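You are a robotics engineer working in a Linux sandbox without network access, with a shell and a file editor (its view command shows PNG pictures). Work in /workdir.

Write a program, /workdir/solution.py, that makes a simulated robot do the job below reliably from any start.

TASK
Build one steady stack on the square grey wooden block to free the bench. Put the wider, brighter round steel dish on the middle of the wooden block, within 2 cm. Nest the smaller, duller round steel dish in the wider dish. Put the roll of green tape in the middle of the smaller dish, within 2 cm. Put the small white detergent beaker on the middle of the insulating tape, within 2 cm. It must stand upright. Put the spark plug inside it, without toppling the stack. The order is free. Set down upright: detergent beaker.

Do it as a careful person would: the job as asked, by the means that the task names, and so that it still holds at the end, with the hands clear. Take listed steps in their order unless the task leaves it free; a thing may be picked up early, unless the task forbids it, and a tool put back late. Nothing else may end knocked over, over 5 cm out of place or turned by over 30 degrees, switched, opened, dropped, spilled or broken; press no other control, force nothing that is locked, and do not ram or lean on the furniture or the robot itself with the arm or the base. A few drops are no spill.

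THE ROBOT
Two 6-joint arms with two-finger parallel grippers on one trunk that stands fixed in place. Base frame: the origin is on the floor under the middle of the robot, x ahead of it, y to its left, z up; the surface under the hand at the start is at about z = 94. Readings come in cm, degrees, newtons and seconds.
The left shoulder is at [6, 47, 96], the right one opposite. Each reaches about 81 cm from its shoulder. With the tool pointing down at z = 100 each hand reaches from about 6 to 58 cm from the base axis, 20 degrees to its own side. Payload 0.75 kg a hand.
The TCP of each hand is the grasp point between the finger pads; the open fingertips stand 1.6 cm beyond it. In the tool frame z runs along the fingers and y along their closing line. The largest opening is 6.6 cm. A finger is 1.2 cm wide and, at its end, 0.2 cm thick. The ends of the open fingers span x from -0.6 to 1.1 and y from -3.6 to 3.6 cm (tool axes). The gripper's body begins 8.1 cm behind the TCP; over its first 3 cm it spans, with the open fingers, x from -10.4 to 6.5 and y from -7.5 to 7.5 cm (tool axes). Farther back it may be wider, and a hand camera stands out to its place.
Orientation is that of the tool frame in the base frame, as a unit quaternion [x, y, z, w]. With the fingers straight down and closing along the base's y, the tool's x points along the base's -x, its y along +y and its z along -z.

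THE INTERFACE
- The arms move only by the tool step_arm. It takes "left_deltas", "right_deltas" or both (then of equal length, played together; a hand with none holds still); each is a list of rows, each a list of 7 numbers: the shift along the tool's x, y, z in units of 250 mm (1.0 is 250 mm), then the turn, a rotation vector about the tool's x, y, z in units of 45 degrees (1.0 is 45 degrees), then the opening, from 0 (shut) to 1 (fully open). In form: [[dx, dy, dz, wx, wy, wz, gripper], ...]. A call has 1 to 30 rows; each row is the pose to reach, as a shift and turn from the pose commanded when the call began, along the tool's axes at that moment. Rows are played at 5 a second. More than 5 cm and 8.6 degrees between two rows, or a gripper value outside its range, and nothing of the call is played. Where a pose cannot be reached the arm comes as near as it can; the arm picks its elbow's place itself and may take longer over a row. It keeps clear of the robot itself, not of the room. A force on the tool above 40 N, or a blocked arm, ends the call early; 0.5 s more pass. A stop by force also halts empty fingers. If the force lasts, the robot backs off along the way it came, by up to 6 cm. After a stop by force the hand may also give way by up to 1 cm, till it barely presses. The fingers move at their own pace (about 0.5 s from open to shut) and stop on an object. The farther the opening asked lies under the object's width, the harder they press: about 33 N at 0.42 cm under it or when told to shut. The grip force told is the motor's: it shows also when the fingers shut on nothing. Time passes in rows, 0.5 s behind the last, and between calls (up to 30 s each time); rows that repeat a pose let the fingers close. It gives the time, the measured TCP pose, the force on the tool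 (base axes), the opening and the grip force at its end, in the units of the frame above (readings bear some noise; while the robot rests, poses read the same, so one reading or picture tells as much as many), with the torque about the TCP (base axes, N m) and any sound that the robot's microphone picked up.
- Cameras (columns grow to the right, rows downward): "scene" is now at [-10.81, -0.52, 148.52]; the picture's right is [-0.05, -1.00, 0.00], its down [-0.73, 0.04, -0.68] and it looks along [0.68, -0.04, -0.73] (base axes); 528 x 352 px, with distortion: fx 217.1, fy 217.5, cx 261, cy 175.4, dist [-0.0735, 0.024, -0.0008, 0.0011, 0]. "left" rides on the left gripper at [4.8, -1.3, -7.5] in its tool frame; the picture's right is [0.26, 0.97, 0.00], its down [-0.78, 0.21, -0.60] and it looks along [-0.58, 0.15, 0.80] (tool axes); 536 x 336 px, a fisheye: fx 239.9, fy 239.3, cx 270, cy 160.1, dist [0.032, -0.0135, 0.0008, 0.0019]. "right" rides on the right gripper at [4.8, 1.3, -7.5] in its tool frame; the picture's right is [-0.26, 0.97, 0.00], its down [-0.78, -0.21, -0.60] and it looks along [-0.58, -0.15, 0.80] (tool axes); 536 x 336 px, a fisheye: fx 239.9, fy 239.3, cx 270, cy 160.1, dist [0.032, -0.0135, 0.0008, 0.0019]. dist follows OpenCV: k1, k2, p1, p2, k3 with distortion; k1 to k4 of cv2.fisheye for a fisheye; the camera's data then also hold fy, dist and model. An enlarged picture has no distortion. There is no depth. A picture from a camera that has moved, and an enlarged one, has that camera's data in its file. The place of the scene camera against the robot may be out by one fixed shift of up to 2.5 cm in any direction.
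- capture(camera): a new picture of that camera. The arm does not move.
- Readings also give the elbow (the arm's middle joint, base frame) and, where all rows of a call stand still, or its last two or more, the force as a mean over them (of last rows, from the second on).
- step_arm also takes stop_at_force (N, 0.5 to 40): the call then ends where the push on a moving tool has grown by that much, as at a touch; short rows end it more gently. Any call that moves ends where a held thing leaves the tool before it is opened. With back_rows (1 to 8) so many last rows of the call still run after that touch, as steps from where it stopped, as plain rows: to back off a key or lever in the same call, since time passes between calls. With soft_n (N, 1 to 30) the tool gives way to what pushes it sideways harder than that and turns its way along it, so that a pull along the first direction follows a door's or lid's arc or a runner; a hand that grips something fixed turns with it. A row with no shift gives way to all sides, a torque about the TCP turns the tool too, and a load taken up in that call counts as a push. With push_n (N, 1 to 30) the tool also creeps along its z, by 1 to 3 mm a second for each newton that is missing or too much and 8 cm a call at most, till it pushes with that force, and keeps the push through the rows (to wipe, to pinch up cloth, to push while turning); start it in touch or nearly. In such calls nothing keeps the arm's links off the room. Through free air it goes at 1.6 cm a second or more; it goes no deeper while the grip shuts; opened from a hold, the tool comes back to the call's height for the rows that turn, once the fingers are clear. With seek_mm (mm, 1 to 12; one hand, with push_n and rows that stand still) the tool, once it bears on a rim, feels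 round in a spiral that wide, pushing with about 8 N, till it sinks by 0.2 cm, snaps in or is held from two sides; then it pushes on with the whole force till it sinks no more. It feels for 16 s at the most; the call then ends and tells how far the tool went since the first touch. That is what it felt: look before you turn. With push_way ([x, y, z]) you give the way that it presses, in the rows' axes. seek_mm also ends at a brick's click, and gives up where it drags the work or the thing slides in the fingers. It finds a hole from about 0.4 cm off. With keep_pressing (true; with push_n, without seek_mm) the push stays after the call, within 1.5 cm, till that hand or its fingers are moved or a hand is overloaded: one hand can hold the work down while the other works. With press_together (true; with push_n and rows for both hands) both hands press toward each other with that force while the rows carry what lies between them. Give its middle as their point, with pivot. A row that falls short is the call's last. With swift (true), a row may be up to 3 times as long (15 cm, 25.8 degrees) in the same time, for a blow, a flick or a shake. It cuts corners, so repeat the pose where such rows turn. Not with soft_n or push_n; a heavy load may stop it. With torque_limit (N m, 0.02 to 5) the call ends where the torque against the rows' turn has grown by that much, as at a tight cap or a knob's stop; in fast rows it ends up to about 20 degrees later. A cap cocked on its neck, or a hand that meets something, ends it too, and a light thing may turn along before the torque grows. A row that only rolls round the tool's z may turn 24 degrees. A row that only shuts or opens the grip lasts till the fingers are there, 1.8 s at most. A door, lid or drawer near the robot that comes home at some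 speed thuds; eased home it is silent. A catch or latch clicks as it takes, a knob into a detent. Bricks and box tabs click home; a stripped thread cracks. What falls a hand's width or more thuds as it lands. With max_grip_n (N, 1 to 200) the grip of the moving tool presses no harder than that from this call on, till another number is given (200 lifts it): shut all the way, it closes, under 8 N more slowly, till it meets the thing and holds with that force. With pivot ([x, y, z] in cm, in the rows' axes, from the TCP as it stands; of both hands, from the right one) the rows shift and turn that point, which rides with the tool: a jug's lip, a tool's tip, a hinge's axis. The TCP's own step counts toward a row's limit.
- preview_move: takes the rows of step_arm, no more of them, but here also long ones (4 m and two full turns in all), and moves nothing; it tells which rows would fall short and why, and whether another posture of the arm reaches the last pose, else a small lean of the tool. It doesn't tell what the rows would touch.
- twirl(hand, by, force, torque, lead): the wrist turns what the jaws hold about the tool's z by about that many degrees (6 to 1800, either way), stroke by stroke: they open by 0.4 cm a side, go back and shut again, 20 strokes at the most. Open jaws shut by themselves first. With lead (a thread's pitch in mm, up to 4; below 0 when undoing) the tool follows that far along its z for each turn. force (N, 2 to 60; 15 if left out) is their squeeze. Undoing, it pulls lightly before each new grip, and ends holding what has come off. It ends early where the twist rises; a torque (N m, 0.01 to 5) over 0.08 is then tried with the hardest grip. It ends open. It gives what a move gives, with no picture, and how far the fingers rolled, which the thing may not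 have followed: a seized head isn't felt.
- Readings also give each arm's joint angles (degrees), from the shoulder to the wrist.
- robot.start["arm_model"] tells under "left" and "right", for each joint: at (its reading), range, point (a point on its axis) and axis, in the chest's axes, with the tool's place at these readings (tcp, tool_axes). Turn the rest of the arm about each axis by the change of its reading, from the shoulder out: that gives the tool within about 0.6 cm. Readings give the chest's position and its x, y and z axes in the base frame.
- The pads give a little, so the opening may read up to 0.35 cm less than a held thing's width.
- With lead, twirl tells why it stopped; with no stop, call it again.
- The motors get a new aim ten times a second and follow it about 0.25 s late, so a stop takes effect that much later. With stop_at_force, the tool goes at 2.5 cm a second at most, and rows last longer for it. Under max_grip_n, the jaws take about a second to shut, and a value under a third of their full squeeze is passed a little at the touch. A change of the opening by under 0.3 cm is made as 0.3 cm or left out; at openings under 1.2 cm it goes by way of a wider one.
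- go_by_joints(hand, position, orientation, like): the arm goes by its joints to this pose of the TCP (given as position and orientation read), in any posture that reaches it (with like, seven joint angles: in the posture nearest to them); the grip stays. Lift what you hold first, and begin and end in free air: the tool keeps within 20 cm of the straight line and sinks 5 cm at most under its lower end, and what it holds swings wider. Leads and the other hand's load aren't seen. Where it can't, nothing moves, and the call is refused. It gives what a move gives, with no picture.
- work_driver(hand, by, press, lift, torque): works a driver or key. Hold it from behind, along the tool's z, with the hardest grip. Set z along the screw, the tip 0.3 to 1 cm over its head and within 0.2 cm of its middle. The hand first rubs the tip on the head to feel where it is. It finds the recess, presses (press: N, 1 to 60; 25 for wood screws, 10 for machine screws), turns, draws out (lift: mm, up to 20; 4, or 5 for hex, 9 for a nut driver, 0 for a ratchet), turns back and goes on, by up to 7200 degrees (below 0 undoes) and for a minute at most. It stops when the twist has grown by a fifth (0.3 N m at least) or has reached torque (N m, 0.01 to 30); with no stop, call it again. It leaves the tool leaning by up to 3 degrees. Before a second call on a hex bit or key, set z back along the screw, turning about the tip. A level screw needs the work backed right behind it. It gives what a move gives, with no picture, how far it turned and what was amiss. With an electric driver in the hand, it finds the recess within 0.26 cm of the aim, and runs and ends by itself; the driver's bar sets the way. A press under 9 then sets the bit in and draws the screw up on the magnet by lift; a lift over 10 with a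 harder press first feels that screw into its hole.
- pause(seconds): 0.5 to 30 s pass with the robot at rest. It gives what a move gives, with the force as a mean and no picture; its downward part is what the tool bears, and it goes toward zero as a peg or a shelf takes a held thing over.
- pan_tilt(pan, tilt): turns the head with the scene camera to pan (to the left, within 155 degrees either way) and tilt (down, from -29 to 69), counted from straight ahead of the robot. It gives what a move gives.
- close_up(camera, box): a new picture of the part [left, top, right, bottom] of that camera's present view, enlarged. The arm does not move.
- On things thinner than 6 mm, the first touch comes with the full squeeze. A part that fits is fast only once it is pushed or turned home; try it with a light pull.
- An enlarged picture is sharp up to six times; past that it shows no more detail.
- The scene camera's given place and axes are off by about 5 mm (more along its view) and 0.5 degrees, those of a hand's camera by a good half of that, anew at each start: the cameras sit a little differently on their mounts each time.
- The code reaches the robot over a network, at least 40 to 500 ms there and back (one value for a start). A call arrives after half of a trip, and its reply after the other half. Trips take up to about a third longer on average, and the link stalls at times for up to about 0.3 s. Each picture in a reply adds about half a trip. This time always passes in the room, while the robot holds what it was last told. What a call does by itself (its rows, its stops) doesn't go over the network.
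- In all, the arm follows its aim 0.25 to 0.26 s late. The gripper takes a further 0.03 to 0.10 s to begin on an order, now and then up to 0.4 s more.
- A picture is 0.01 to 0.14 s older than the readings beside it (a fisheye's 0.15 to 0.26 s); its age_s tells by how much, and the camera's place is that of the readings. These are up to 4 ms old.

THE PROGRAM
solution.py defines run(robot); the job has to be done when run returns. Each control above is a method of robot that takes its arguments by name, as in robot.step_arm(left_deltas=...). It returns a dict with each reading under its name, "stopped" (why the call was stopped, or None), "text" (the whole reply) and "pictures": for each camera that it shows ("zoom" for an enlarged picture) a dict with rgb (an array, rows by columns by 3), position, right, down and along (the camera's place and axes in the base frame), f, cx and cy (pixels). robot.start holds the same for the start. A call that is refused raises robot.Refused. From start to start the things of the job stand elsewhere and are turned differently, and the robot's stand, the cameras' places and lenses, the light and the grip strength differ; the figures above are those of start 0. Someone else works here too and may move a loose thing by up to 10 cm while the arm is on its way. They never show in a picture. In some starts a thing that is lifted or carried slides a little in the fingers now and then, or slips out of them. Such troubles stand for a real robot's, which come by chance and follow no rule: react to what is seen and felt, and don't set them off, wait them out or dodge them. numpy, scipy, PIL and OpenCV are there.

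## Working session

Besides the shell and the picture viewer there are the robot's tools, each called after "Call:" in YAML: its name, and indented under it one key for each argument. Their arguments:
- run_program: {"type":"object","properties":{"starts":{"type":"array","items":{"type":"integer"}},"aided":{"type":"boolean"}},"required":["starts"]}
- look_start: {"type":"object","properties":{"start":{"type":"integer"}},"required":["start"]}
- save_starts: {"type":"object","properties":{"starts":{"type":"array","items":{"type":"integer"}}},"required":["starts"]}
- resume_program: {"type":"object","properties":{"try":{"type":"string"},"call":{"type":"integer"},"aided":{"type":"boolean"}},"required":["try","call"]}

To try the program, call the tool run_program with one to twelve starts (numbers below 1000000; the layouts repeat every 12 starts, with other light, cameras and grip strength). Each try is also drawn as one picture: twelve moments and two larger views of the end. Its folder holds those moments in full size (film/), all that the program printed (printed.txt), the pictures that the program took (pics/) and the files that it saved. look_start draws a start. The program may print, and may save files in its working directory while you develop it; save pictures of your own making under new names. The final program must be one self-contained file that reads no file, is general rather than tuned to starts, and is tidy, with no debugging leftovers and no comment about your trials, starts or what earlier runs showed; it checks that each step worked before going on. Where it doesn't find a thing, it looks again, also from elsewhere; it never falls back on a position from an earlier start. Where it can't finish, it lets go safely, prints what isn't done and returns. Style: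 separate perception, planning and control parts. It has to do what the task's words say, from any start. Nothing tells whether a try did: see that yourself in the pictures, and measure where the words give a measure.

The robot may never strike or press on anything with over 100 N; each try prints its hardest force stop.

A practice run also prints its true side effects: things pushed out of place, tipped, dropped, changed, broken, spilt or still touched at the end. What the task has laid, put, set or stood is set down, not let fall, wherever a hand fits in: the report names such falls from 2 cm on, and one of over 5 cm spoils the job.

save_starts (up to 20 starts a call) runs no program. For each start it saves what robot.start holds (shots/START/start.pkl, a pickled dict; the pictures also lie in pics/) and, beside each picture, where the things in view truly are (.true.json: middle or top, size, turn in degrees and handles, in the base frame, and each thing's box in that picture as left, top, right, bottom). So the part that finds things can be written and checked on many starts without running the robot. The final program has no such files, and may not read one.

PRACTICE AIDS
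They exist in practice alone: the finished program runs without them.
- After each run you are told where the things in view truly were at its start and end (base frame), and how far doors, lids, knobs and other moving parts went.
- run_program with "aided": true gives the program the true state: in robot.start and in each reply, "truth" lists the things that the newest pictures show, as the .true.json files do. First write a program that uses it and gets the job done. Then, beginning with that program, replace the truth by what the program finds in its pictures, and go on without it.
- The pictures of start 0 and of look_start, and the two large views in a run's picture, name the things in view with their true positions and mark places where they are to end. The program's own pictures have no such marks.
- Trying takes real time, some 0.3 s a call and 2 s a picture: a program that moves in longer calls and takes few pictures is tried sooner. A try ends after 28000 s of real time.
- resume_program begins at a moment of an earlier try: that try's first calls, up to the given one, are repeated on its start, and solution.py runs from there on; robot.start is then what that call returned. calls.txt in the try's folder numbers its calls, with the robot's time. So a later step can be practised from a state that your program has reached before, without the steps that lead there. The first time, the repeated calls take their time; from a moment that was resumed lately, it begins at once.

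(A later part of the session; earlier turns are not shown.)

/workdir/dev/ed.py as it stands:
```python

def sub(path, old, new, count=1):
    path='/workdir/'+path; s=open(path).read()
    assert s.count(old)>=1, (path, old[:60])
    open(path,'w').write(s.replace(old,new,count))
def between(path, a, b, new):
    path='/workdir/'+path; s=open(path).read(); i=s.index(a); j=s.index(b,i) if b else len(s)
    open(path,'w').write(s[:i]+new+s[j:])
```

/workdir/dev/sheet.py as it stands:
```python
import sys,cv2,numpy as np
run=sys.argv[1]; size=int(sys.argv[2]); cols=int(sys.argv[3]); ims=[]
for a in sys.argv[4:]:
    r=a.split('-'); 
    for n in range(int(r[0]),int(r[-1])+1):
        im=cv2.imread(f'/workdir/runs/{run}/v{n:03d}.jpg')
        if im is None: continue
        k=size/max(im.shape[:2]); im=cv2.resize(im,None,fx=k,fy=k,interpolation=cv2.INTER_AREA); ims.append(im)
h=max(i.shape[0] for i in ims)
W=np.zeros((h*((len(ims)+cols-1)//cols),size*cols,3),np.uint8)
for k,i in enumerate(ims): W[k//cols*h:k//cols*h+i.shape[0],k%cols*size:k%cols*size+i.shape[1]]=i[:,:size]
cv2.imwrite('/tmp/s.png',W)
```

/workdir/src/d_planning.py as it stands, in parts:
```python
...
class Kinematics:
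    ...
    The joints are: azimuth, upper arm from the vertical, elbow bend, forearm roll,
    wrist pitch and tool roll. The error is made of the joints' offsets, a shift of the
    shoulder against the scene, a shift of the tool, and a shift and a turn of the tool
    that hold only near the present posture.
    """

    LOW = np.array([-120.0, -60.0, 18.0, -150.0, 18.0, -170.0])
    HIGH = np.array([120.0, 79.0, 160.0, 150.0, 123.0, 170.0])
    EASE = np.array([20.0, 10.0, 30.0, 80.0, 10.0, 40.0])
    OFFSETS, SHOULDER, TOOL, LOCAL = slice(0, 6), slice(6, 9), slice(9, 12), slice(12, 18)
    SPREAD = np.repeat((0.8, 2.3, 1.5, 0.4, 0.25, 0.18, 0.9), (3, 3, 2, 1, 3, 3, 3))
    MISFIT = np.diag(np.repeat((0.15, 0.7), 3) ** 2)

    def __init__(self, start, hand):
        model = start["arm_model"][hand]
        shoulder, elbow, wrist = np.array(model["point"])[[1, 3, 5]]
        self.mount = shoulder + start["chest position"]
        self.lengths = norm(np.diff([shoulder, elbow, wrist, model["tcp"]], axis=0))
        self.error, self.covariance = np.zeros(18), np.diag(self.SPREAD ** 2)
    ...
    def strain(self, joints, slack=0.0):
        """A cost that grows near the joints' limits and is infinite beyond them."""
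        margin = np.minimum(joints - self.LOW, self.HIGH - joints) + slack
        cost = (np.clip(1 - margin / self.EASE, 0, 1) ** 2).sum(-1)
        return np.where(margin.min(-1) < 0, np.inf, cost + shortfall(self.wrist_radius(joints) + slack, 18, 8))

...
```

Call:
run_program:
  starts: [154,144,145,175,163,122,202,204,206,209,211,214]
  aided: true

```text
start 154: the program ran to its end; ended at 264 s after 131 calls; force stops 0; side effects: none; picture: runs/019_start154/film.png
truly, at the start (base frame, cm): steel parts dish middle [43.5, -13.1, 96.1], turned -37.0 degrees; wood offcut middle [35.8, 29.0, 96.5], turned 35.0 degrees; oil dish middle [36.6, 47.7, 95.7], turned 20.0 degrees; insulating tape middle [52.5, 24.5, 94.9], turned -167.0 degrees; beaker of detergent middle [42.3, 3.7, 97.8], turned -140.0 degrees; spark plug middle [54.8, 32.3, 95.2], turned 33.0 degrees; plastic water pitcher middle [42.5, -71.5, 103.3], turned 0.0 degrees; cork-lined clutch plate middle [63.0, -39.0, 94.2], turned -60.0 degrees; cork-lined clutch plate middle [64.0, -50.5, 94.2], turned -78.0 degrees; empty clutch basket middle [64.0, -26.5, 96.6], turned -90.0 degrees
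truly, at the end (base frame, cm): steel parts dish middle [35.5, 29.2, 101.1], turned 27.0 degrees; wood offcut middle [35.8, 29.0, 96.5], turned 35.0 degrees; oil dish middle [35.4, 29.3, 102.1], turned -26.0 degrees; insulating tape middle [35.6, 29.3, 101.7], turned 169.0 degrees; beaker of detergent middle [35.6, 29.4, 106.5], turned -142.0 degrees; spark plug middle [36.3, 29.4, 106.7], turned 0.0 degrees; plastic water pitcher middle [42.5, -71.5, 103.3], turned 0.0 degrees; cork-lined clutch plate middle [63.0, -39.0, 94.2], turned -60.0 degrees; cork-lined clutch plate middle [64.0, -50.5, 94.2], turned -78.0 degrees
The stack is complete.
real 607 s, 45 looks

start 144: the program ran to its end; ended at 276 s after 143 calls; force stops 0; side effects: none; picture: runs/019_start144/film.png
truly, at the start (base frame, cm): steel parts dish middle [31.8, -31.6, 96.1], turned -92.0 degrees; wood offcut middle [30.5, -10.7, 96.5], turned -29.0 degrees; oil dish middle [32.4, 22.2, 95.7], turned 130.0 degrees; insulating tape middle [48.5, -2.8, 94.9], turned -160.0 degrees; beaker of detergent middle [46.7, -12.6, 97.8], turned 141.0 degrees; spark plug middle [39.3, 8.2, 95.2], turned 154.0 degrees; oiling brush middle [51.9, -31.5, 94.7], turned 90.0 degrees; empty clutch basket middle [59.0, -51.5, 96.6], turned -90.0 degrees; cork-lined clutch plate middle [58.0, -64.0, 94.2], turned -60.0 degrees; steel wash tray middle [62.5, -30.5, 97.7], turned -90.0 degrees
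truly, at the end (base frame, cm): steel parts dish middle [30.0, -10.9, 101.1], turned 6.0 degrees; wood offcut middle [30.5, -10.7, 96.5], turned -29.0 degrees; oil dish middle [30.2, -10.9, 102.1], turned 146.0 degrees; insulating tape middle [30.5, -10.8, 101.7], turned -160.0 degrees; beaker of detergent middle [30.7, -11.1, 106.5], turned 145.0 degrees; spark plug middle [30.7, -11.5, 106.7], turned -73.0 degrees; oiling brush middle [51.9, -31.5, 94.7], turned 90.0 degrees; empty clutch basket middle [59.0, -51.5, 96.6], turned -90.0 degrees; cork-lined clutch plate middle [58.0, -64.0, 94.2], turned -60.0 degrees; steel wash tray middle [62.5, -30.5, 97.7], turned -90.0 degrees
The stack is complete.
real 666 s, 48 looks; #36 spark plu moved 4.3; #37 spark plu moved 3.9; #38 the spark plug has moved

start 145: the program ran to its end; ended at 280 s after 142 calls; force stops 0; side effects: none; picture: runs/019_start145/film.png
truly, at the start (base frame, cm): steel parts dish middle [40.1, -12.3, 96.1], turned -167.0 degrees; wood offcut middle [37.8, 21.5, 96.5], turned -174.0 degrees; oil dish middle [42.6, 38.5, 95.7], turned 113.0 degrees; insulating tape middle [50.1, 17.0, 94.9], turned -9.0 degrees; beaker of detergent middle [47.4, 6.7, 97.8], turned 86.0 degrees; spark plug middle [54.0, 34.2, 95.2], turned -90.0 degrees; plastic water pitcher middle [42.5, -71.5, 103.3], turned 0.0 degrees; cork-lined clutch plate middle [63.0, -39.0, 94.2], turned -60.0 degrees; cork-lined clutch plate middle [64.0, -50.5, 94.2], turned -78.0 degrees; empty clutch basket middle [64.0, -26.5, 96.6], turned -90.0 degrees
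truly, at the end (base frame, cm): steel parts dish middle [37.9, 21.9, 101.1], turned -149.0 degrees; wood offcut middle [37.8, 21.5, 96.5], turned -174.0 degrees; oil dish middle [37.8, 22.2, 102.1], turned 79.0 degrees; insulating tape middle [37.8, 22.2, 101.7], turned 173.0 degrees; beaker of detergent middle [37.8, 22.1, 106.5], turned 93.0 degrees; spark plug middle [38.3, 22.1, 106.7], turned -2.0 degrees; plastic water pitcher middle [42.5, -71.5, 103.3], turned 0.0 degrees; cork-lined clutch plate middle [63.0, -39.0, 94.2], turned -60.0 degrees; cork-lined clutch plate middle [64.0, -50.5, 94.2], turned -78.0 degrees; empty clutch basket middle [64.0, -26.5, 96.6], turned -90.0 degrees
The stack is complete.
real 661 s, 49 looks; #2 lost spark plug; #8 the wooden block is not seen in its place; #22 insulatin moved 4.9; #24 the tape has moved

start 175: the program ran to its end; ended at 310 s after 166 calls; force stops 0; side effects: none; picture: runs/019_start175/film.png
truly, at the start (base frame, cm): steel parts dish middle [60.8, 39.2, 96.1], turned 129.0 degrees; wood offcut middle [28.3, 56.4, 96.5], turned -50.0 degrees; oil dish middle [16.1, 80.4, 95.7], turned -141.0 degrees; insulating tape middle [41.7, 65.8, 94.9], turned 61.0 degrees; beaker of detergent middle [49.5, 60.8, 97.8], turned -45.0 degrees; spark plug middle [35.0, 74.4, 95.2], turned -54.0 degrees
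truly, at the end (base frame, cm): steel parts dish middle [28.6, 56.3, 101.1], turned 109.0 degrees; wood offcut middle [28.3, 56.4, 96.5], turned -50.0 degrees; oil dish middle [28.7, 56.4, 102.1], turned -169.0 degrees; insulating tape middle [28.7, 56.4, 101.7], turned 10.0 degrees; beaker of detergent middle [28.6, 56.5, 106.5], turned -27.0 degrees; spark plug middle [28.7, 57.0, 106.7], turned 78.0 degrees; oiling brush middle [66.0, 49.8, 94.7], turned 135.0 degrees
The stack is complete.
real 729 s, 55 looks; #19 the left arm stopped early: stopped in row 6 (left hand): the held thi; #19 lost small dish; #22 the left arm stopped early: stopped in row 6 (left hand): the held thi; #22 lost small dish

start 163: the program ran to its end; ended at 268 s after 145 calls; force stops 0; side effects: none; picture: runs/019_start163/film.png
truly, at the start (base frame, cm): steel parts dish middle [60.8, 39.2, 96.1], turned 129.0 degrees; wood offcut middle [28.3, 56.4, 96.5], turned -50.0 degrees; oil dish middle [16.1, 80.4, 95.7], turned -141.0 degrees; insulating tape middle [41.7, 65.8, 94.9], turned 61.0 degrees; beaker of detergent middle [49.5, 60.8, 97.8], turned -45.0 degrees; spark plug middle [35.0, 74.4, 95.2], turned -54.0 degrees
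truly, at the end (base frame, cm): steel parts dish middle [28.3, 56.4, 101.1], turned 108.0 degrees; wood offcut middle [28.3, 56.4, 96.5], turned -50.0 degrees; oil dish middle [28.2, 56.5, 102.1], turned 34.0 degrees; insulating tape middle [28.3, 56.4, 101.7], turned 6.0 degrees; beaker of detergent middle [28.2, 56.5, 106.5], turned -38.0 degrees; spark plug middle [28.4, 56.8, 106.7], turned 80.0 degrees; oiling brush middle [66.0, 49.8, 94.7], turned 135.0 degrees
truly, parts that move: degreaser spray trigger turns from 0 (shut) to 20 (open) degrees: -0 at the start, -0 to -0 on the way, -0 at the end
The stack is complete.
real 628 s, 50 looks; #2 lost spark plug; #4 lost spark plug; #5 lost spark plug

start 122: the program ran to its end; ended at 279 s after 162 calls; force stops 0; side effects: none; picture: runs/019_start122/film.png
truly, at the start (base frame, cm): steel parts dish middle [35.8, -49.8, 96.1], turned 42.0 degrees; wood offcut middle [31.6, -19.0, 96.5], turned 37.0 degrees; oil dish middle [39.5, 4.2, 95.7], turned 150.0 degrees; insulating tape middle [45.3, -22.5, 94.9], turned 96.0 degrees; beaker of detergent middle [45.9, -30.8, 97.8], turned -94.0 degrees; spark plug middle [46.5, -10.9, 95.2], turned 104.0 degrees; oiling brush middle [51.9, -51.5, 94.7], turned 90.0 degrees
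truly, at the end (base frame, cm): steel parts dish middle [31.8, -19.1, 101.1], turned 88.0 degrees; wood offcut middle [31.6, -19.0, 96.5], turned 37.0 degrees; oil dish middle [31.7, -19.3, 102.1], turned 146.0 degrees; insulating tape middle [31.6, -19.2, 101.7], turned 114.0 degrees; beaker of detergent middle [31.6, -19.3, 106.5], turned -66.0 degrees; spark plug middle [32.0, -19.3, 106.7], turned 3.0 degrees; oiling brush middle [51.9, -51.5, 94.7], turned 90.0 degrees; steel wash tray middle [62.5, -50.5, 97.7], turned -90.0 degrees; empty clutch basket middle [59.0, -71.5, 96.6], turned -90.0 degrees
The stack is complete.
real 652 s, 53 looks; #5 the right arm stopped early: stopped in row 6 (right hand): the held t; #5 lost wide dish; #16 the small dish is not seen in the hand

start 202: the program ran to its end; ended at 339 s after 207 calls; force stops 7, the hardest at 40 N; side effects: none; picture: runs/019_start202/film.png
truly, at the start (base frame, cm): steel parts dish middle [43.5, -13.1, 96.1], turned -37.0 degrees; wood offcut middle [35.8, 29.0, 96.5], turned 35.0 degrees; oil dish middle [36.6, 47.7, 95.7], turned 20.0 degrees; insulating tape middle [52.5, 24.5, 94.9], turned -167.0 degrees; beaker of detergent middle [42.3, 3.7, 97.8], turned -140.0 degrees; spark plug middle [54.8, 32.3, 95.2], turned 33.0 degrees; plastic water pitcher middle [42.5, -71.5, 103.3], turned 0.0 degrees; cork-lined clutch plate middle [63.0, -39.0, 94.2], turned -60.0 degrees; cork-lined clutch plate middle [64.0, -50.5, 94.2], turned -78.0 degrees; empty clutch basket middle [64.0, -26.5, 96.6], turned -90.0 degrees
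truly, at the end (base frame, cm): steel parts dish middle [36.5, 28.6, 101.1], turned 16.0 degrees; wood offcut middle [35.8, 29.0, 96.5], turned 35.0 degrees; oil dish middle [36.4, 28.2, 102.1], turned -27.0 degrees; insulating tape middle [36.4, 28.3, 101.7], turned 170.0 degrees; beaker of detergent middle [36.5, 28.1, 106.5], turned -141.0 degrees; spark plug middle [37.0, 28.1, 106.7], turned 1.0 degrees; plastic water pitcher middle [42.5, -71.5, 103.3], turned 0.0 degrees; cork-lined clutch plate middle [63.0, -39.0, 94.2], turned -60.0 degrees; cork-lined clutch plate middle [64.0, -50.5, 94.2], turned -78.0 degrees; empty clutch basket middle [64.0, -26.5, 96.6], turned -90.0 degrees
The stack is complete.
real 775 s, 55 looks; #5 the left arm stopped early: stopped in row 6 (left hand): the force on; #5 the left arm stopped early: stopped in row 4 (left hand): the force on; #5 the left arm stopped early: stopped in row 5 (left hand): the force on; #5 the left arm stopped early: stopped in row 5 (left hand): the force on; #5 the left arm stopped early: stopped in row 4 (left hand): the force on; #5 the left arm stopped early: stopped in row 6 (left hand): the force on; #5 the left arm stopped early: stopped in row 4 (left hand): the force on

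start 204: the program ran to its end; ended at 276 s after 130 calls; force stops 0; side effects: none; picture: runs/019_start204/film.png
truly, at the start (base frame, cm): steel parts dish middle [31.8, -31.6, 96.1], turned -92.0 degrees; wood offcut middle [30.5, -10.7, 96.5], turned -29.0 degrees; oil dish middle [32.4, 22.2, 95.7], turned 130.0 degrees; insulating tape middle [48.5, -2.8, 94.9], turned -160.0 degrees; beaker of detergent middle [46.7, -12.6, 97.8], turned 141.0 degrees; spark plug middle [39.3, 8.2, 95.2], turned 154.0 degrees; oiling brush middle [51.9, -31.5, 94.7], turned 90.0 degrees
truly, at the end (base frame, cm): steel parts dish middle [30.2, -10.6, 101.1], turned 12.0 degrees; wood offcut middle [30.5, -10.7, 96.5], turned -29.0 degrees; oil dish middle [30.1, -10.5, 102.1], turned 150.0 degrees; insulating tape middle [30.1, -10.4, 101.7], turned -158.0 degrees; beaker of detergent middle [29.8, -10.2, 106.5], turned 149.0 degrees; spark plug middle [30.0, -10.4, 106.6], turned -73.0 degrees; oiling brush middle [51.9, -31.5, 94.7], turned 90.0 degrees; empty clutch basket middle [59.0, -51.5, 96.6], turned -90.0 degrees; cork-lined clutch plate middle [58.0, -64.0, 94.2], turned -60.0 degrees; steel wash tray middle [62.5, -30.5, 97.7], turned -90.0 degrees
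The stack is complete.
real 632 s, 45 looks

start 206: the program ran to its end; ended at 275 s after 141 calls; force stops 0; side effects: none; picture: runs/019_start206/film.png
truly, at the start (base frame, cm): steel parts dish middle [35.8, -49.8, 96.1], turned 42.0 degrees; wood offcut middle [31.6, -19.0, 96.5], turned 37.0 degrees; oil dish middle [39.5, 4.2, 95.7], turned 150.0 degrees; insulating tape middle [45.3, -22.5, 94.9], turned 96.0 degrees; beaker of detergent middle [45.9, -30.8, 97.8], turned -94.0 degrees; spark plug middle [46.5, -10.9, 95.2], turned 104.0 degrees; oiling brush middle [51.9, -51.5, 94.7], turned 90.0 degrees
truly, at the end (base frame, cm): steel parts dish middle [31.6, -19.3, 101.1], turned 85.0 degrees; wood offcut middle [31.6, -19.0, 96.5], turned 37.0 degrees; oil dish middle [31.7, -19.5, 102.1], turned 143.0 degrees; insulating tape middle [31.7, -19.3, 101.7], turned 113.0 degrees; beaker of detergent middle [31.8, -19.4, 106.5], turned -70.0 degrees; spark plug middle [32.3, -19.3, 106.7], turned 1.0 degrees; oiling brush middle [51.9, -51.5, 94.7], turned 90.0 degrees; steel wash tray middle [62.5, -50.5, 97.7], turned -90.0 degrees; empty clutch basket middle [59.0, -71.5, 96.6], turned -90.0 degrees
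The stack is complete.
real 652 s, 50 looks

start 209: the program ran to its end; ended at 216 s after 125 calls; force stops 0; side effects: none; picture: runs/019_start209/film.png
truly, at the start (base frame, cm): steel parts dish middle [39.0, -5.9, 96.1], turned 104.0 degrees; wood offcut middle [34.5, 13.3, 96.5], turned -95.0 degrees; oil dish middle [41.5, 33.3, 95.7], turned 106.0 degrees; insulating tape middle [49.6, 19.7, 94.9], turned 26.0 degrees; beaker of detergent middle [51.8, 9.4, 97.8], turned -57.0 degrees; spark plug middle [54.5, 36.7, 95.2], turned 177.0 degrees; plastic water pitcher middle [42.5, -76.5, 103.3], turned 0.0 degrees; cork-lined clutch plate middle [63.0, -44.0, 94.2], turned -60.0 degrees; cork-lined clutch plate middle [64.0, -55.5, 94.2], turned -78.0 degrees; empty clutch basket middle [64.0, -31.5, 96.6], turned -90.0 degrees
truly, at the end (base frame, cm): steel parts dish middle [34.6, 13.3, 101.1], turned 115.0 degrees; wood offcut middle [34.5, 13.3, 96.5], turned -95.0 degrees; oil dish middle [34.5, 13.3, 102.1], turned 76.0 degrees; insulating tape middle [34.4, 13.3, 101.7], turned 9.0 degrees; beaker of detergent middle [34.3, 13.4, 106.5], turned -61.0 degrees; spark plug middle [35.0, 13.4, 106.7], turned 0.0 degrees; plastic water pitcher middle [42.5, -76.5, 103.3], turned 0.0 degrees; cork-lined clutch plate middle [63.0, -44.0, 94.2], turned -60.0 degrees; cork-lined clutch plate middle [64.0, -55.5, 94.2], turned -78.0 degrees; empty clutch basket middle [64.0, -31.5, 96.6], turned -90.0 degrees
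The stack is complete.
real 495 s, 44 looks

start 211: the program ran to its end; ended at 245 s after 138 calls; force stops 0; side effects: none; picture: runs/019_start211/film.png
truly, at the start (base frame, cm): steel parts dish middle [60.8, 39.2, 96.1], turned 129.0 degrees; wood offcut middle [28.3, 56.4, 96.5], turned -50.0 degrees; oil dish middle [16.1, 80.4, 95.7], turned -141.0 degrees; insulating tape middle [41.7, 65.8, 94.9], turned 61.0 degrees; beaker of detergent middle [49.5, 60.8, 97.8], turned -45.0 degrees; spark plug middle [35.0, 74.4, 95.2], turned -54.0 degrees
truly, at the end (base frame, cm): steel parts dish middle [28.4, 56.3, 101.1], turned 104.0 degrees; wood offcut middle [28.3, 56.4, 96.5], turned -50.0 degrees; oil dish middle [28.3, 56.5, 102.1], turned 54.0 degrees; insulating tape middle [28.3, 56.6, 101.7], turned 20.0 degrees; beaker of detergent middle [28.3, 56.7, 106.5], turned -38.0 degrees; spark plug middle [28.2, 57.3, 106.7], turned 90.0 degrees; oiling brush middle [66.0, 49.8, 94.7], turned 135.0 degrees
The stack is complete.
real 585 s, 46 looks; #2 lost spark plug

start 214: the program ran to its end; ended at 314 s after 184 calls; force stops 0; side effects: none; picture: runs/019_start214/film.png
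truly, at the start (base frame, cm): steel parts dish middle [43.5, -13.1, 96.1], turned -37.0 degrees; wood offcut middle [35.8, 29.0, 96.5], turned 35.0 degrees; oil dish middle [36.6, 47.7, 95.7], turned 20.0 degrees; insulating tape middle [52.5, 24.5, 94.9], turned -167.0 degrees; beaker of detergent middle [42.3, 3.7, 97.8], turned -140.0 degrees; spark plug middle [54.8, 32.3, 95.2], turned 33.0 degrees; plastic water pitcher middle [42.5, -71.5, 103.3], turned 0.0 degrees; cork-lined clutch plate middle [63.0, -39.0, 94.2], turned -60.0 degrees; cork-lined clutch plate middle [64.0, -50.5, 94.2], turned -78.0 degrees; empty clutch basket middle [64.0, -26.5, 96.6], turned -90.0 degrees
truly, at the end (base frame, cm): steel parts dish middle [35.9, 29.3, 101.1], turned 19.0 degrees; wood offcut middle [35.8, 29.0, 96.5], turned 35.0 degrees; oil dish middle [35.8, 29.4, 102.1], turned -26.0 degrees; insulating tape middle [35.6, 29.4, 101.7], turned -120.0 degrees; beaker of detergent middle [35.7, 29.6, 106.5], turned -139.0 degrees; spark plug middle [36.4, 29.6, 106.7], turned -8.0 degrees; plastic water pitcher middle [42.5, -71.5, 103.3], turned 0.0 degrees; cork-lined clutch plate middle [63.0, -39.0, 94.2], turned -60.0 degrees; cork-lined clutch plate middle [64.0, -50.5, 94.2], turned -78.0 degrees; empty clutch basket middle [64.0, -26.5, 96.6], turned -90.0 degrees
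The stack is complete.
real 738 s, 58 looks; #20 insulatin moved 5.6; #21 lost tape; #21 the tape is not seen in its place; #22 lost spark plug; #41 the left arm stopped early: stopped in row 6 (left hand): the held thi; #41 lost spark plug
```

```bash
cd /workdir && sed -n '/== pick wide/,/== pick small/p' runs/019_start202/log.txt | cut -c1-250 | sed -E 's/; the commanded.*//' | head -90
```

```text
== pick wide dish left OnTop cost 1.2 q [-58.  58.  26. -13.  72.  56.] grasp [-7.07  0.92  3.65] [ 0.2  -0.38 -0.9 ]
  c13 t30 l to [ 37.47  -6.14 103.98] miss [-0.06 -0.35 -0.1 ] 0.4 F[-16.  25. -10.] w2.23 trail [ 0.1 -0.4  1.2  0.4 -0.4  0.1] 
#4 look c14 2.1s jump [-0.6   0.44 -0.06  0.69  0.59 -0.03]
     + wide d 0.86@0.84 err[1.29 1.19 0.  ] tilt0/0
  c15 t32 l to [ 37.84  -7.51 101.27] miss [-0.02  0.13 -0.2 ] 0.7 F[-19.  27. -11.] w2.23 trail [-0.1 -0.8  2.2  0.3 -1.2  0.3] 
#5 look c16 1.7s jump [ 0.01  0.02 -0.08  0.33 -0.09  0.01]
     + wide d 0.85@0.62 err[1.29 1.18 0.  ] tilt0/0
  c17 t34 l to [ 37.85  -7.53 101.27] miss [ 0.13 -0.38  0.09] 0.4 F[-18.  27. -11.] w2.23 trail [-0.1  0.7 -0.8  0.2  0.6  0.1] 
  c18 t35 l to [ 37.85  -7.53 101.27] miss [ 0.17 -0.2  -1.35] 0.8 F[ 11. -15.  -0.] w2.23 trail [-0.1  2.1  0.4  0.  -0.5  0.2] 
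  c19 t36 l to [ 37.85  -7.53 101.27] miss [-0.05  0.13 -0.9 ] 1.5 F[ 4. -6. -7.] w2.23 trail [ 0.1  2.6  0.2  0.3 -0.2  0.1] 
  c20 t38 l to [38.21 -9.21 97.65] miss [-0.08  0.13  0.17] 0.4 F[-17.  28.  -7.] w2.23 trail [ 0.2  0.2 -0.1  0.3  0.5  0.2] 
  c21 grip (0.0, 40.0) w0.25 f32.9 moved [ 0.14 -0.1   0.12] F[ 16. -22.  14.] 
!! setback the left arm stopped early: stopped in row 6 (left hand): the force on the tool passed its limit at 40 N (the readings are from after the stop)
  c22 t42 l to [ 38.15  -8.98 101.91] miss [-0.16  0.04 -1.55] 2.2 F[-16.  26. -11.] w0.24 trail [0. 0. 0. 0. 0. 0.] stopped in row 6 (left hand): the force on the tool passed its limit at 40 N (the readings are from after the stop)
  c23 grip (0.0,) w0.24 f33.0 moved [ 0.01  0.   -0.04] F[-16.  25. -11.] 
!! setback the left arm stopped early: stopped in row 4 (left hand): the force on the tool passed its limit at 40 N (the readings are from after the stop)
  c24 t45 l to [ 37.56  -8.21 107.24] miss [ 0.4  -0.62 -6.78] 6.3 F[-14.  23. -11.] w0.24 trail [0. 0. 0. 0. 0. 0.] stopped in row 4 (left hand): the force on the tool passed its limit at 40 N (the readings are from after the stop)
  c25 grip (0.0,) w0.24 f32.8 moved [-0.03  0.02 -0.12] F[-16.  25. -10.] 
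!! setback the left arm stopped early: stopped in row 5 (left hand): the force on the tool passed its limit at 40 N (the readings are from after the stop)
  c26 t48 l to [ 37.45  -8.03 107.28] miss [ 0.37 -0.56 -5.62] 5.6 F[-19.  30. -14.] w0.24 trail [0. 0. 0. 0. 0. 0.] stopped in row 5 (left hand): the force on the tool passed its limit at 40 N (the readings are from after the stop)
  c27 grip (0.0,) w0.24 f33.1 moved [ 0.07 -0.11  0.06] F[ 6. -8.  4.] 
!! setback the left arm stopped early: stopped in row 5 (left hand): the force on the tool passed its limit at 40 N (the readings are from after the stop)
  c28 t51 l to [ 37.33  -7.81 108.65] miss [ 0.43 -0.63 -5.  ] 4.8 F[-8. 12. -6.] w0.24 trail [0. 0. 0. 0. 0. 0.] stopped in row 5 (left hand): the force on the tool passed its limit at 40 N (the readings are from after the stop)
  c29 grip (0.0,) w0.24 f33.3 moved [ 0.    0.   -0.04] F[-8. 12. -6.] 
!! setback the left arm stopped early: stopped in row 4 (left hand): the force on the tool passed its limit at 40 N (the readings are from after the stop)
  c30 t54 l to [ 37.09  -7.38 110.53] miss [ 0.53 -0.84 -6.61] 6.5 F[ 0. -1.  2.] w0.24 trail [0. 0. 0. 0. 0. 0.] stopped in row 4 (left hand): the force on the tool passed its limit at 40 N (the readings are from after the stop)
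  c31 grip (0.0,) w0.24 f33.0 moved [-0.02 -0.04  0.  ] F[ 4. -7.  5.] 
!! setback the left arm stopped early: stopped in row 6 (left hand): the force on the tool passed its limit at 40 N (the readings are from after the stop)
  c32 t57 l to [ 36.91  -7.14 110.84] miss [ 0.35 -0.44 -3.15] 3.3 F[-13.  21. -13.] w0.24 trail [0. 0. 0. 0. 0. 0.] stopped in row 6 (left hand): the force on the tool passed its limit at 40 N (the readings are from after the stop)
  c33 grip (0.0,) w0.24 f33.0 moved [-0.01  0.   -0.18] F[-16.  27. -17.] 
== place wide dish OnTop
!! setback the left arm stopped early: stopped in row 4 (left hand): the force on the tool passed its limit at 40 N (the readings are from after the stop)
  c34 t60 l to [ 42.1   12.14 105.94] miss [ -3.73 -18.14   1.69] 47.8 F[-17.  27. -17.] w0.24 trail [0. 0. 0. 0. 0. 0.] stopped in row 4 (left hand): the force on the tool passed its limit at 40 N (the readings are from after the stop); the commande
  c35 grip (0.0,) w0.24 f32.9 moved [ 0.02 -0.05  0.01] F[-18.  28. -16.] 
== place wide dish Aside
  c36 t63 l to [ 38.27  -9.18 104.94] miss [-0.38 -0.31  1.31] 1.4 F[ 2. -4.  4.] w0.24 trail [-0.1  0.2 -1.3 -0.4  0.4 -0.1] 
  c37 t68 l to [38.27 -9.18 97.94] miss [-0.19 -0.29  0.59] 0.4 F[  5. -10.   5.] w0.24 trail [-0.4  1.  -2.1  0.   0.7 -0.4] 
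  c38 grip (2.2,) w2.24 f0.1 moved [0.01 0.01 0.03] F[-14.  23.  -8.] 
  c39 t71 l to [ 37.42  -6.46 104.85] miss [-0.21 -0.23  0.84] 1.1 F[ 17. -28.  10.] w2.24 trail [-0.2  2.3 -1.7 -0.4  0.6  0.4] 
#6 look c40 1.9s jump [ 0.22 -0.03 -0.03 -0.17 -0.37  0.06]
     + wide d 0.73@0.96 err[1.59 1.42 0.  ] tilt0/0
== pick wide dish left OnTop cost 1.4 q [-58.  53.  37. -18.  58.  51.] grasp [-7.11 -0.27  3.61] [ 0.24 -0.5  -0.83]
  c41 t74 l to [ 36.85  -6.49 103.44] miss [-0.01 -0.11  0.92] 1.8 F[ 2. -4.  8.] w2.24 trail [-0.2 -0.5 -0.8 -0.3 -0.3  1.1] 
#7 look c42 1.7s jump [ 0.05  0.06  0.09 -0.55  0.09  0.16]
     + wide d 0.92@0.93 err[1.55 1.36 0.  ] tilt0/0
  c43 t76 l to [ 37.11  -8.18 100.94] miss [0.07 0.   1.01] 1.2 F[-12.  21.  -5.] w2.24 trail [ 0.1 -0.5  0.2 -0.5 -0.4  0.8] 
  c44 t77 l to [ 37.11  -8.18 100.94] miss [0.01 0.07 0.14] 0.1 F[-9. 16. -4.] w2.24 trail [ 0.1 -0.4 -0.2 -0.3 -0.3  0.7] 
#8 look c45 1.3s jump [-0.06  0.02 -0.14  0.33  0.14 -0.01]
     + wide d 0.89@0.64 err[1.58 1.34 0.  ] tilt0/0
  c46 t80 l to [ 37.54 -10.38  97.61] miss [ 0.01 -0.11  0.25] 0.5 F[-15.  24.  -5.] w2.24 trail [ 0.   0.3 -1.6 -0.1  1.2  0.6] 
  c47 grip (0.0, 40.0) w0.41 f32.9 moved [ 0.28 -0.18  0.25] F[ 6. -7.  8.] 
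  c48 t84 l to [ 37.73 -10.47 102.09] miss [-0.17  0.02 -1.65] 1.5 F[ 21. -32.   3.] w0.41 trail [ 0.   2.9 -0.8 -0.2  0.2  0.2] 
#9 look c49 1.6s jump [-0.   -0.01  0.01 -0.05  0.03 -0.04]
     H wide d 0.83@0.31 err[1.41 1.41 0.  ] tilt2/2 grasp [-6.82 -0.41  3.84] [ 0.31 -0.5  -0.81]
== place wide dish OnTop
  c50 t88 l to [ 34.97   8.61 107.14] miss [-0.31  0.46  0.68] 1.8 F[ 3. -2.  4.] w0.41 trail [-0.1 -1.   0.5 -0.1 -0.9 -0.6] 
#10 look c51 2.3s jump [-0.05 -0.07  0.07 -0.52  0.03 -0.21]
     H wide d 0.89@0.33 err[ 1.04  0.77 -0.11] tilt3/3 grasp [-6.88 -0.39  3.87] [ 0.33 -0.52 -0.79]
     + beaker 0.93@0.22 err[ 1.28  0.88 -0.05] tilt0/0
  c52 t91 l to [ 34.92   8.58 107.17] miss [ 0.02  0.22 -0.04] 0.7 F[-2.  6. -2.] w0.41 trail [ 0.3 -0.9  1.  -0.6 -1.4 -0.1] 
  c53 t94 l to [ 32.2   25.13 107.17] miss [-0.1   0.23  1.01] 2.8 F[  6. -11.   4.] w0.41 trail [ 0.4  0.7  0.4 -1.  -1.4 -0.1] 
#11 look c54 1.8s jump [ 0.07 -0.03  0.07  0.05 -0.37 -0.15]
     + wooden 0.79@0.42 err[1.37 0.89 0.  ] tilt0/0
     H wide d 0.82@0.34 err[1.04 0.77 0.01] tilt2/4 grasp [-6.89 -0.4   3.92] [ 0.33 -0.53 -0.78]
  c55 t96 l to [ 32.15  25.15 106.42] miss [ 0.24 -0.04 -0.07] 0.6 F[-1.  1.  2.] w0.41 trail [ 0.7 -0.7  0.6 -0.7 -1.9  0.1] 
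  c56 t98 l to [ 32.15  25.15 106.42] miss [ 0.04 -0.16 -0.18] 0.2 F[ 0.  2. -9.] w0.41 trail [ 0.4  0.2  0.9 -0.4 -1.5 -0.4] 
  c57 t99 l to [ 32.15  25.15 106.42] miss [-0.06  0.07  0.26] 1.0 F[ 4. -4. -9.] w0.41 trail [ 0.5  0.7  1.1 -0.9 -1.5 -0.2] 
#12 look c58 1.5s jump [-0.01  0.02 -0.03  0.07  0.03  0.01]
     + wooden 0.85@0.40 err[1.38 0.88 0.  ] tilt0/0
     H wide d 0.84@0.35 err[0.98 0.77 0.01] tilt1/3 grasp [-6.89 -0.4   3.89] [ 0.32 -0.53 -0.78]
  c59 t101 l to [ 32.16  25.15 104.39] miss [ 0.01 -0.13  0.07] 0.8 F[ 1. -1.  5.] w0.41 trail [ 0.4 -1.   0.9 -0.6 -1.8 -0.5] 
#13 look c60 1.8s jump [-0.01 -0.    0.   -0.05  0.07  0.06]
     + wooden 0.90@0.31 err[1.38 0.88 0.  ] tilt0/0
     H wide d 0.86@0.34 err[ 0.88  0.8  -0.07] tilt1/3 grasp [-6.89 -0.4   3.88] [ 0.33 -0.53 -0.78]
  c61 t104 l to [ 32.16  25.14 102.73] miss [ 0.12 -0.34  0.32] 1.0 F[-1. -2.  8.] w0.41 trail [ 0.4 -0.9  0.4 -0.9 -1.7  0.3] 
  c62 grip (2.0,) w2.0 f0.2 moved [0.19 0.11 0.06] F[-1.  2.  1.] 
  c63 t108 l to [ 28.22  26.35 108.49] miss [0.29 0.19 0.24] 1.5 F[ 3. -1. -9.] w2.0 trail [ 1.   0.1  1.6 -0.1 -2.4  0.6] 
#14 look c64 1.9s jump [-0.1   0.1  -0.07 -0.01 -0.05  0.35]
     + wooden 0.86@0.60 err[1.25 0.99 0.  ] tilt0/0
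     + wide d 0.67@0.94 err[0.96 1.   0.  ] tilt0/0
== pick small dish left OnTop cost 1.7 q [ 22.  -5. 114. -16.  67. -21.] grasp [0.5  6.26 3.58] [ 0.   -0.19 -0.98]
```

```bash
cd /workdir && python3 - <<'EOF'
import sys; sys.path.insert(0,'/workdir/dev')
from ed import *
sub('src/d_planning.py','''    EASE = np.array([20.0, 10.0, 30.0, 80.0, 10.0, 40.0])
''','''    EASE = np.array([20.0, 10.0, 30.0, 80.0, 10.0, 40.0])
    WEIGHT = np.array([1.0, 1.0, 3.0, 1.0, 1.0, 1.0])
''')
sub('src/d_planning.py','cost = (np.clip(1 - margin / self.EASE, 0, 1) ** 2).sum(-1)','cost = np.clip(1 - margin / self.EASE, 0, 1) ** 2 @ self.WEIGHT')
EOF
cd dev; python3 p1.py 0 1 2 3 4 5 6 7 8 9 10 11 | awk -F'[][]' '{split($2,a,", "); split($4,b,", "); if (a[3]<48||b[3]<48|| $0 ~ /ASIDE/) print}' | cut -c1-150; cd ..; grep -v '^  c' runs/019_start145/log.txt | sed -n '/^#6 /,/^#11 /p' | cut -c1-160;  grep -v '^  c' runs/019_start122/log.txt | sed -n '/^#14 /,/^#19 /p' | cut -c1-160
```

```text
0 small  l  c2.9 (st0.2 pl2.6) tilt 23/23 camx 0.3 [-56, 30, 73, 21, 87, 93] [-67, 42, 41, -10, 76, -124] 0.3s 
0 tape r  c3.3 (st0.2 pl0.8) tilt 20/20 camx -0.3 [48, 53, 35, 1, 72, -2] [65, 27, 66, -19, 82, 77] 0.1s 
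0 spark  l  c3.8 (st0.3 pl3.2) tilt 20/48 camx -0.7 [-54, 27, 80, 11, 56, 147] [-66, 38, 44, -4, 50, 5] 0.5s ([0.1, -0.3, 5.1], 22)
1 wide d l  c1.2 (st0.6 pl0.0) tilt 34/34 camx -0.5 [-61, 49, 44, 18, 58, -64] [-18, 28, 69, -34, 82, 62] 0.1s 
1 spark  l  c4.9 (st0.3 pl2.6) tilt 20/44 camx -0.7 [-25, 49, 44, 18, 95, 65] [-54, 3, 89, 39, 64, -64] 0.5s ([0.3, 0.0, 5.0], 26)
2 small  r  c2.2 (st0.0 pl1.7) tilt 11/11 camx -0.0 [61, 45, 45, -4, 79, -69] [60, 24, 66, -10, 95, 30] 0.5s 
2 spark  r ASIDE c7.6 (st0.2 pl5.6) tilt 15/15 camx -0.3 [38, 48, 44, 14, 82, -67] [22, 9, 102, -14, 75, 117] 5.0s ([36.2, -38.1, 95.2], 90)
3 wide d l  c1.5 (st0.6 pl0.0) tilt 34/34 camx -0.5 [-56, 53, 37, -21, 63, 71] [-43, 8, 96, -22, 49, 72] 0.1s 
3 beaker l  c0.6 (st0.0 pl0.0) tilt 30/30 camx -0.5 [-26, 48, 40, -25, 76, 58] [-39, 19, 68, -16, 68, 34] 0.1s 
3 spark  l  c4.8 (st0.3 pl2.6) tilt 22/44 camx -0.7 [-24, 53, 37, 22, 89, 64] [-58, 20, 69, 39, 69, -65] 0.4s ([0.3, 0.0, 5.0], 26)
4 wide d l  c0.4 (st0.0 pl0.0) tilt 16/16 camx 0.0 [-62, 48, 41, 2, 75, 82] [-43, 9, 89, -8, 67, 119] 0.1s 
4 beaker l  c1.1 (st0.5 pl0.0) tilt 50/50 camx -0.8 [-26, 50, 44, -50, 76, 84] [-69, 26, 67, 50, 88, -91] 0.1s 
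5 beaker l  c0.5 (st0.0 pl0.0) tilt 30/30 camx -0.5 [-33, 45, 44, -22, 70, 48] [-58, 11, 78, 19, 68, -41] 0.1s 
6 spark  l  c5.5 (st0.3 pl2.6) tilt 22/44 camx -0.7 [11, 48, 45, -21, 95, -41] [-56, -4, 96, 39, 65, -66] 4.8s ([0.3, 0.0, 5.0], 26)
8 wide d l  c0.4 (st0.0 pl0.0) tilt 16/16 camx -0.0 [-56, 48, 41, 2, 75, -99] [-29, 25, 69, -16, 89, 12] 0.1s 
10 wide d l  c2.8 (st0.6 pl0.0) tilt 34/34 camx -0.5 [-59, 57, 31, -14, 62, 56] [-52, -11, 114, 20, 48, -7] 0.1s 
10 spark  l ASIDE c6.3 (st0.0 pl6.1) tilt 10/0 camx 0.0 [-12, 40, 57, -7, 76, -44] [-40, 44, 49, 0, 86, 110] 4.1s ([46.8, 14.8, 95.2], 90)
11 tape l  c4.1 (st0.1 pl0.7) tilt 10/10 camx -0.2 [-31, 53, 35, -3, 83, 20] [-35, 22, 71, -4, 78, 25] 0.1s 
11 beaker l  c1.0 (st0.0 pl0.0) tilt 30/30 camx -0.5 [-52, 48, 40, 25, 75, -56] [-30, 12, 77, -24, 73, 54] 0.1s 
#6 look c20 2.3s jump [-0.   -0.01 -0.01 -0.05  0.   -0.01]
     H wide d 0.89@0.48 err[ 0.29 -0.81  0.02] tilt2/1 grasp [-1.92  6.96  4.59] [ 0.45 -0.21 -0.87]
== place wide dish OnTop
#7 look c22 2.3s jump [-0.1  -0.27  0.02 -0.55  0.05  0.36]
     + wooden 0.75@0.44 err[ 0.59 -1.1   0.  ] tilt0/0
     H wide d 0.86@0.47 err[ 0.42 -1.14  0.1 ] tilt0/1 grasp [-1.91  6.98  4.61] [ 0.45 -0.22 -0.86]
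#8 look c26 2.9s jump [ 0.16  0.26 -0.05 -0.07 -0.15  0.03]
     - wooden 0.11@0.31 err[ 0.59 -1.1   0.  ] tilt0/0
     H wide d 0.88@0.48 err[ 0.71 -0.87 -0.13] tilt1/1 grasp [-1.94  6.99  4.66] [ 0.47 -0.22 -0.86]
     + small  0.70@0.51 err[ 0.74 -1.2   0.05] tilt0/0
!! setback the wooden block is not seen in its place
#9 look c29 3.9s jump [-0.09 -0.05 -0.04 -0.52  0.15 -0.87]
     + wooden 0.97@0.56 err[ 0.59 -1.02  0.  ] tilt0/0
     H wide d 0.92@0.49 err[ 0.68 -0.89  0.22] tilt26/27 grasp [-1.94  6.99  4.67] [ 0.45 -0.21 -0.86]
     + small  0.70@0.45 err[ 0.88 -1.14  0.05] tilt0/0
     + tape 0.92@0.43 err[ 0.43 -1.34  0.05] tilt0/0
     + spark  0.62@1.00 err[ 0.81 -1.44 -0.04] tilt90/0
== place wide dish OnTop
#10 look c31 1.8s jump [-0.13 -0.09  0.05  0.42  0.57  0.19]
     + wooden 0.77@0.55 err[ 0.62 -0.98  0.  ] tilt0/0
     H wide d 0.90@0.49 err[ 0.4  -0.97 -0.02] tilt1/1 grasp [-1.92  7.    4.73] [ 0.45 -0.22 -0.87]
     + small  0.56@0.13 err[ 0.88 -1.17  0.05] tilt0/0
#11 look c33 2.3s jump [ 0.16  0.18  0.01 -0.46 -0.27  0.05]
#14 look c46 1.6s jump [ 0.07 -0.04 -0.14  0.04 -0.15  0.09]
     + wooden 0.89@0.38 err[ 0.83 -2.42  0.  ] tilt0/0
     + wide d 0.64@0.81 err[ 0.65 -2.23  0.  ] tilt0/0
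     + beaker 0.84@0.78 err[ 0.75 -2.52 -0.05] tilt0/0
     + spark  0.50@0.70 err[ 0.81 -2.46 -0.04] tilt90/0
== pick small dish right OnTop cost 1.8 q [ 63.  46.  45.  -7.  79. -63.] grasp [-5.67 -2.7   3.58] [ 0.17  0.1  -0.98]
#15 look c48 1.7s jump [-0.15 -0.21  0.47 -0.42  1.59 -0.37]
     - wooden 0.15@0.13 err[ 0.83 -2.42  0.  ] tilt0/0
     + small  0.74@0.82 err[ 0.89 -2.25  0.05] tilt0/0
     + spark  0.70@0.21 err[ 0.81 -2.41 -0.04] tilt90/0
#16 look c52 1.2s jump [ 0.01  0.08  0.1  -0.22  0.37  0.13]
     + small  0.73@0.76 err[ 0.89 -2.27  0.05] tilt0/0
     - spark  0.49@0.11 err[ 0.81 -2.41 -0.04] tilt90/0
!! setback the small dish is not seen in the hand
#17 look c56 2.0s jump [ 0.01  0.   -0.08  0.19 -0.37  0.01]
     H small  0.23@0.58 err[ 1.13 -2.16 -0.14] tilt4/5 grasp [-5.48 -2.88  3.93] [ 0.17  0.1  -0.98]
== place small dish OnTop
#18 look c60 2.2s jump [ 0.04 -0.   -0.13  0.82 -0.64  0.08]
     + wide d 0.86@0.42 err[ 0.72 -2.2   0.  ] tilt0/0
     H small  0.63@0.58 err[ 1.22 -2.03 -0.14] tilt3/2 grasp [-5.53 -2.88  4.05] [ 0.16  0.06 -0.99]
     + spark  0.64@1.00 err[ 0.77 -2.42 -0.04] tilt90/0
#19 look c62 2.2s jump [-0.14  0.07 -0.1  -0.64 -0.7  -0.08]
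```

```bash
cd /workdir && python3 dev/sheet.py 019_start145 520 3 7 8 10 && cp /tmp/s.png /tmp/s1.png && python3 dev/sheet.py 019_start122 520 3 16 17 18 && python3 -c "
import cv2,numpy as np
cv2.imwrite('/tmp/s.png',np.vstack([cv2.imread('/tmp/s1.png'),cv2.imread('/tmp/s.png')]))"; grep -v '^  c' runs/019_start214/log.txt | sed -n '/^#19 /,/^#26 /p' | cut -c1-160
```

```text
#19 look c58 1.2s jump [ 0.05 -0.09 -0.1   0.26 -0.9   0.27]
     + wooden 0.67@0.16 err[-1.19  0.88  0.  ] tilt0/0
     + wide d 0.69@0.51 err[-1.35  0.79  0.  ] tilt0/0
     + small  0.52@0.84 err[-1.28  0.7   0.05] tilt0/0
== pick tape left OnTop cost 0.6 q [ -22.   46.   46.   -5.   87. -127.] grasp [2.4  0.08 2.15] [-0. -0. -1.]
#20 look c60 1.9s jump [-0.66 -0.04  0.38 -0.48  0.    0.76]
     + wooden 0.89@0.16 err[-1.21  0.92  0.  ] tilt0/0
     + tape 0.89@0.95 err[-1.28  0.84  0.05] tilt0/0
     - spark  0.16@0.68 err[-1.55  0.85 -0.04] tilt90/0
   ? spark plug level z94 0.37 at [54. 33. 95.] err[-1.03  0.9  -0.04] tilt90/0 4s
!! MOVED insulating tape [52.5, 24.5, 94.9]->[47.4, 22.1, 94.9] tilt 0
#21 look c63 2.6s jump [ 0.04 -0.   -0.05  0.02 -0.09 -0.1 ]
     - wooden 0.37@0.11 err[-1.21  0.92  0.  ] tilt0/0
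     - tape 0.09@0.84 err[3.82 3.24 0.05] tilt0/0
     - spark  0.38@0.49 err[-1.03  0.9  -0.04] tilt90/0
   ? tape level z94 0.48 at [46. 23. 94.] err[-1.45  0.85  0.05] tilt0/0 1s
!! lost tape
!! setback the tape is not seen in its place
#22 look c67 1.6s jump [ 0.   -0.14 -0.15 -0.07  0.03 -0.39]
     - spark  0.25@1.00 err[-1.03  0.9  -0.04] tilt90/0
!! lost spark plug
   ? tape level z94 0.91 at [46. 23. 94.] err[-1.44  1.21  0.05] tilt0/0 1s
   ? spark plug level z94 0.62 at [54. 33. 95.] err[-1.3   1.18 -0.04] tilt90/0 2s
== pick tape left OnTop cost 1.0 q [-28.  46.  47. -11.  94. -42.] grasp [ 2.36 -0.61  2.04] [-0.09 -0.15 -0.98]
#23 look c69 2.0s jump [ 0.06  0.1   0.08 -0.15 -0.08 -0.03]
     + wooden 0.82@0.33 err[-1.25  0.93  0.  ] tilt0/0
     + tape 0.94@0.97 err[-1.26  0.91  0.05] tilt0/0
#24 look c72 1.2s jump [-0.05  0.02 -0.3  -0.32 -0.04 -0.1 ]
     + wooden 0.74@0.30 err[-1.26  0.93  0.  ] tilt0/0
     + tape 0.92@0.84 err[-1.16  0.92  0.05] tilt0/0
#25 look c77 1.3s jump [ 0.02 -0.05  0.03 -0.05 -0.11  0.03]
     + wooden 0.78@0.28 err[-1.28  0.95  0.  ] tilt0/0
     H tape 0.85@0.50 err[-1.1   0.91  0.02] tilt3/3 grasp [ 2.28 -0.74  1.9 ] [-0.08 -0.14 -0.99]
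== place tape OnTop
#26 look c79 2.4s jump [-0.23 -0.14  0.41  0.33 -0.17 -0.18]
```

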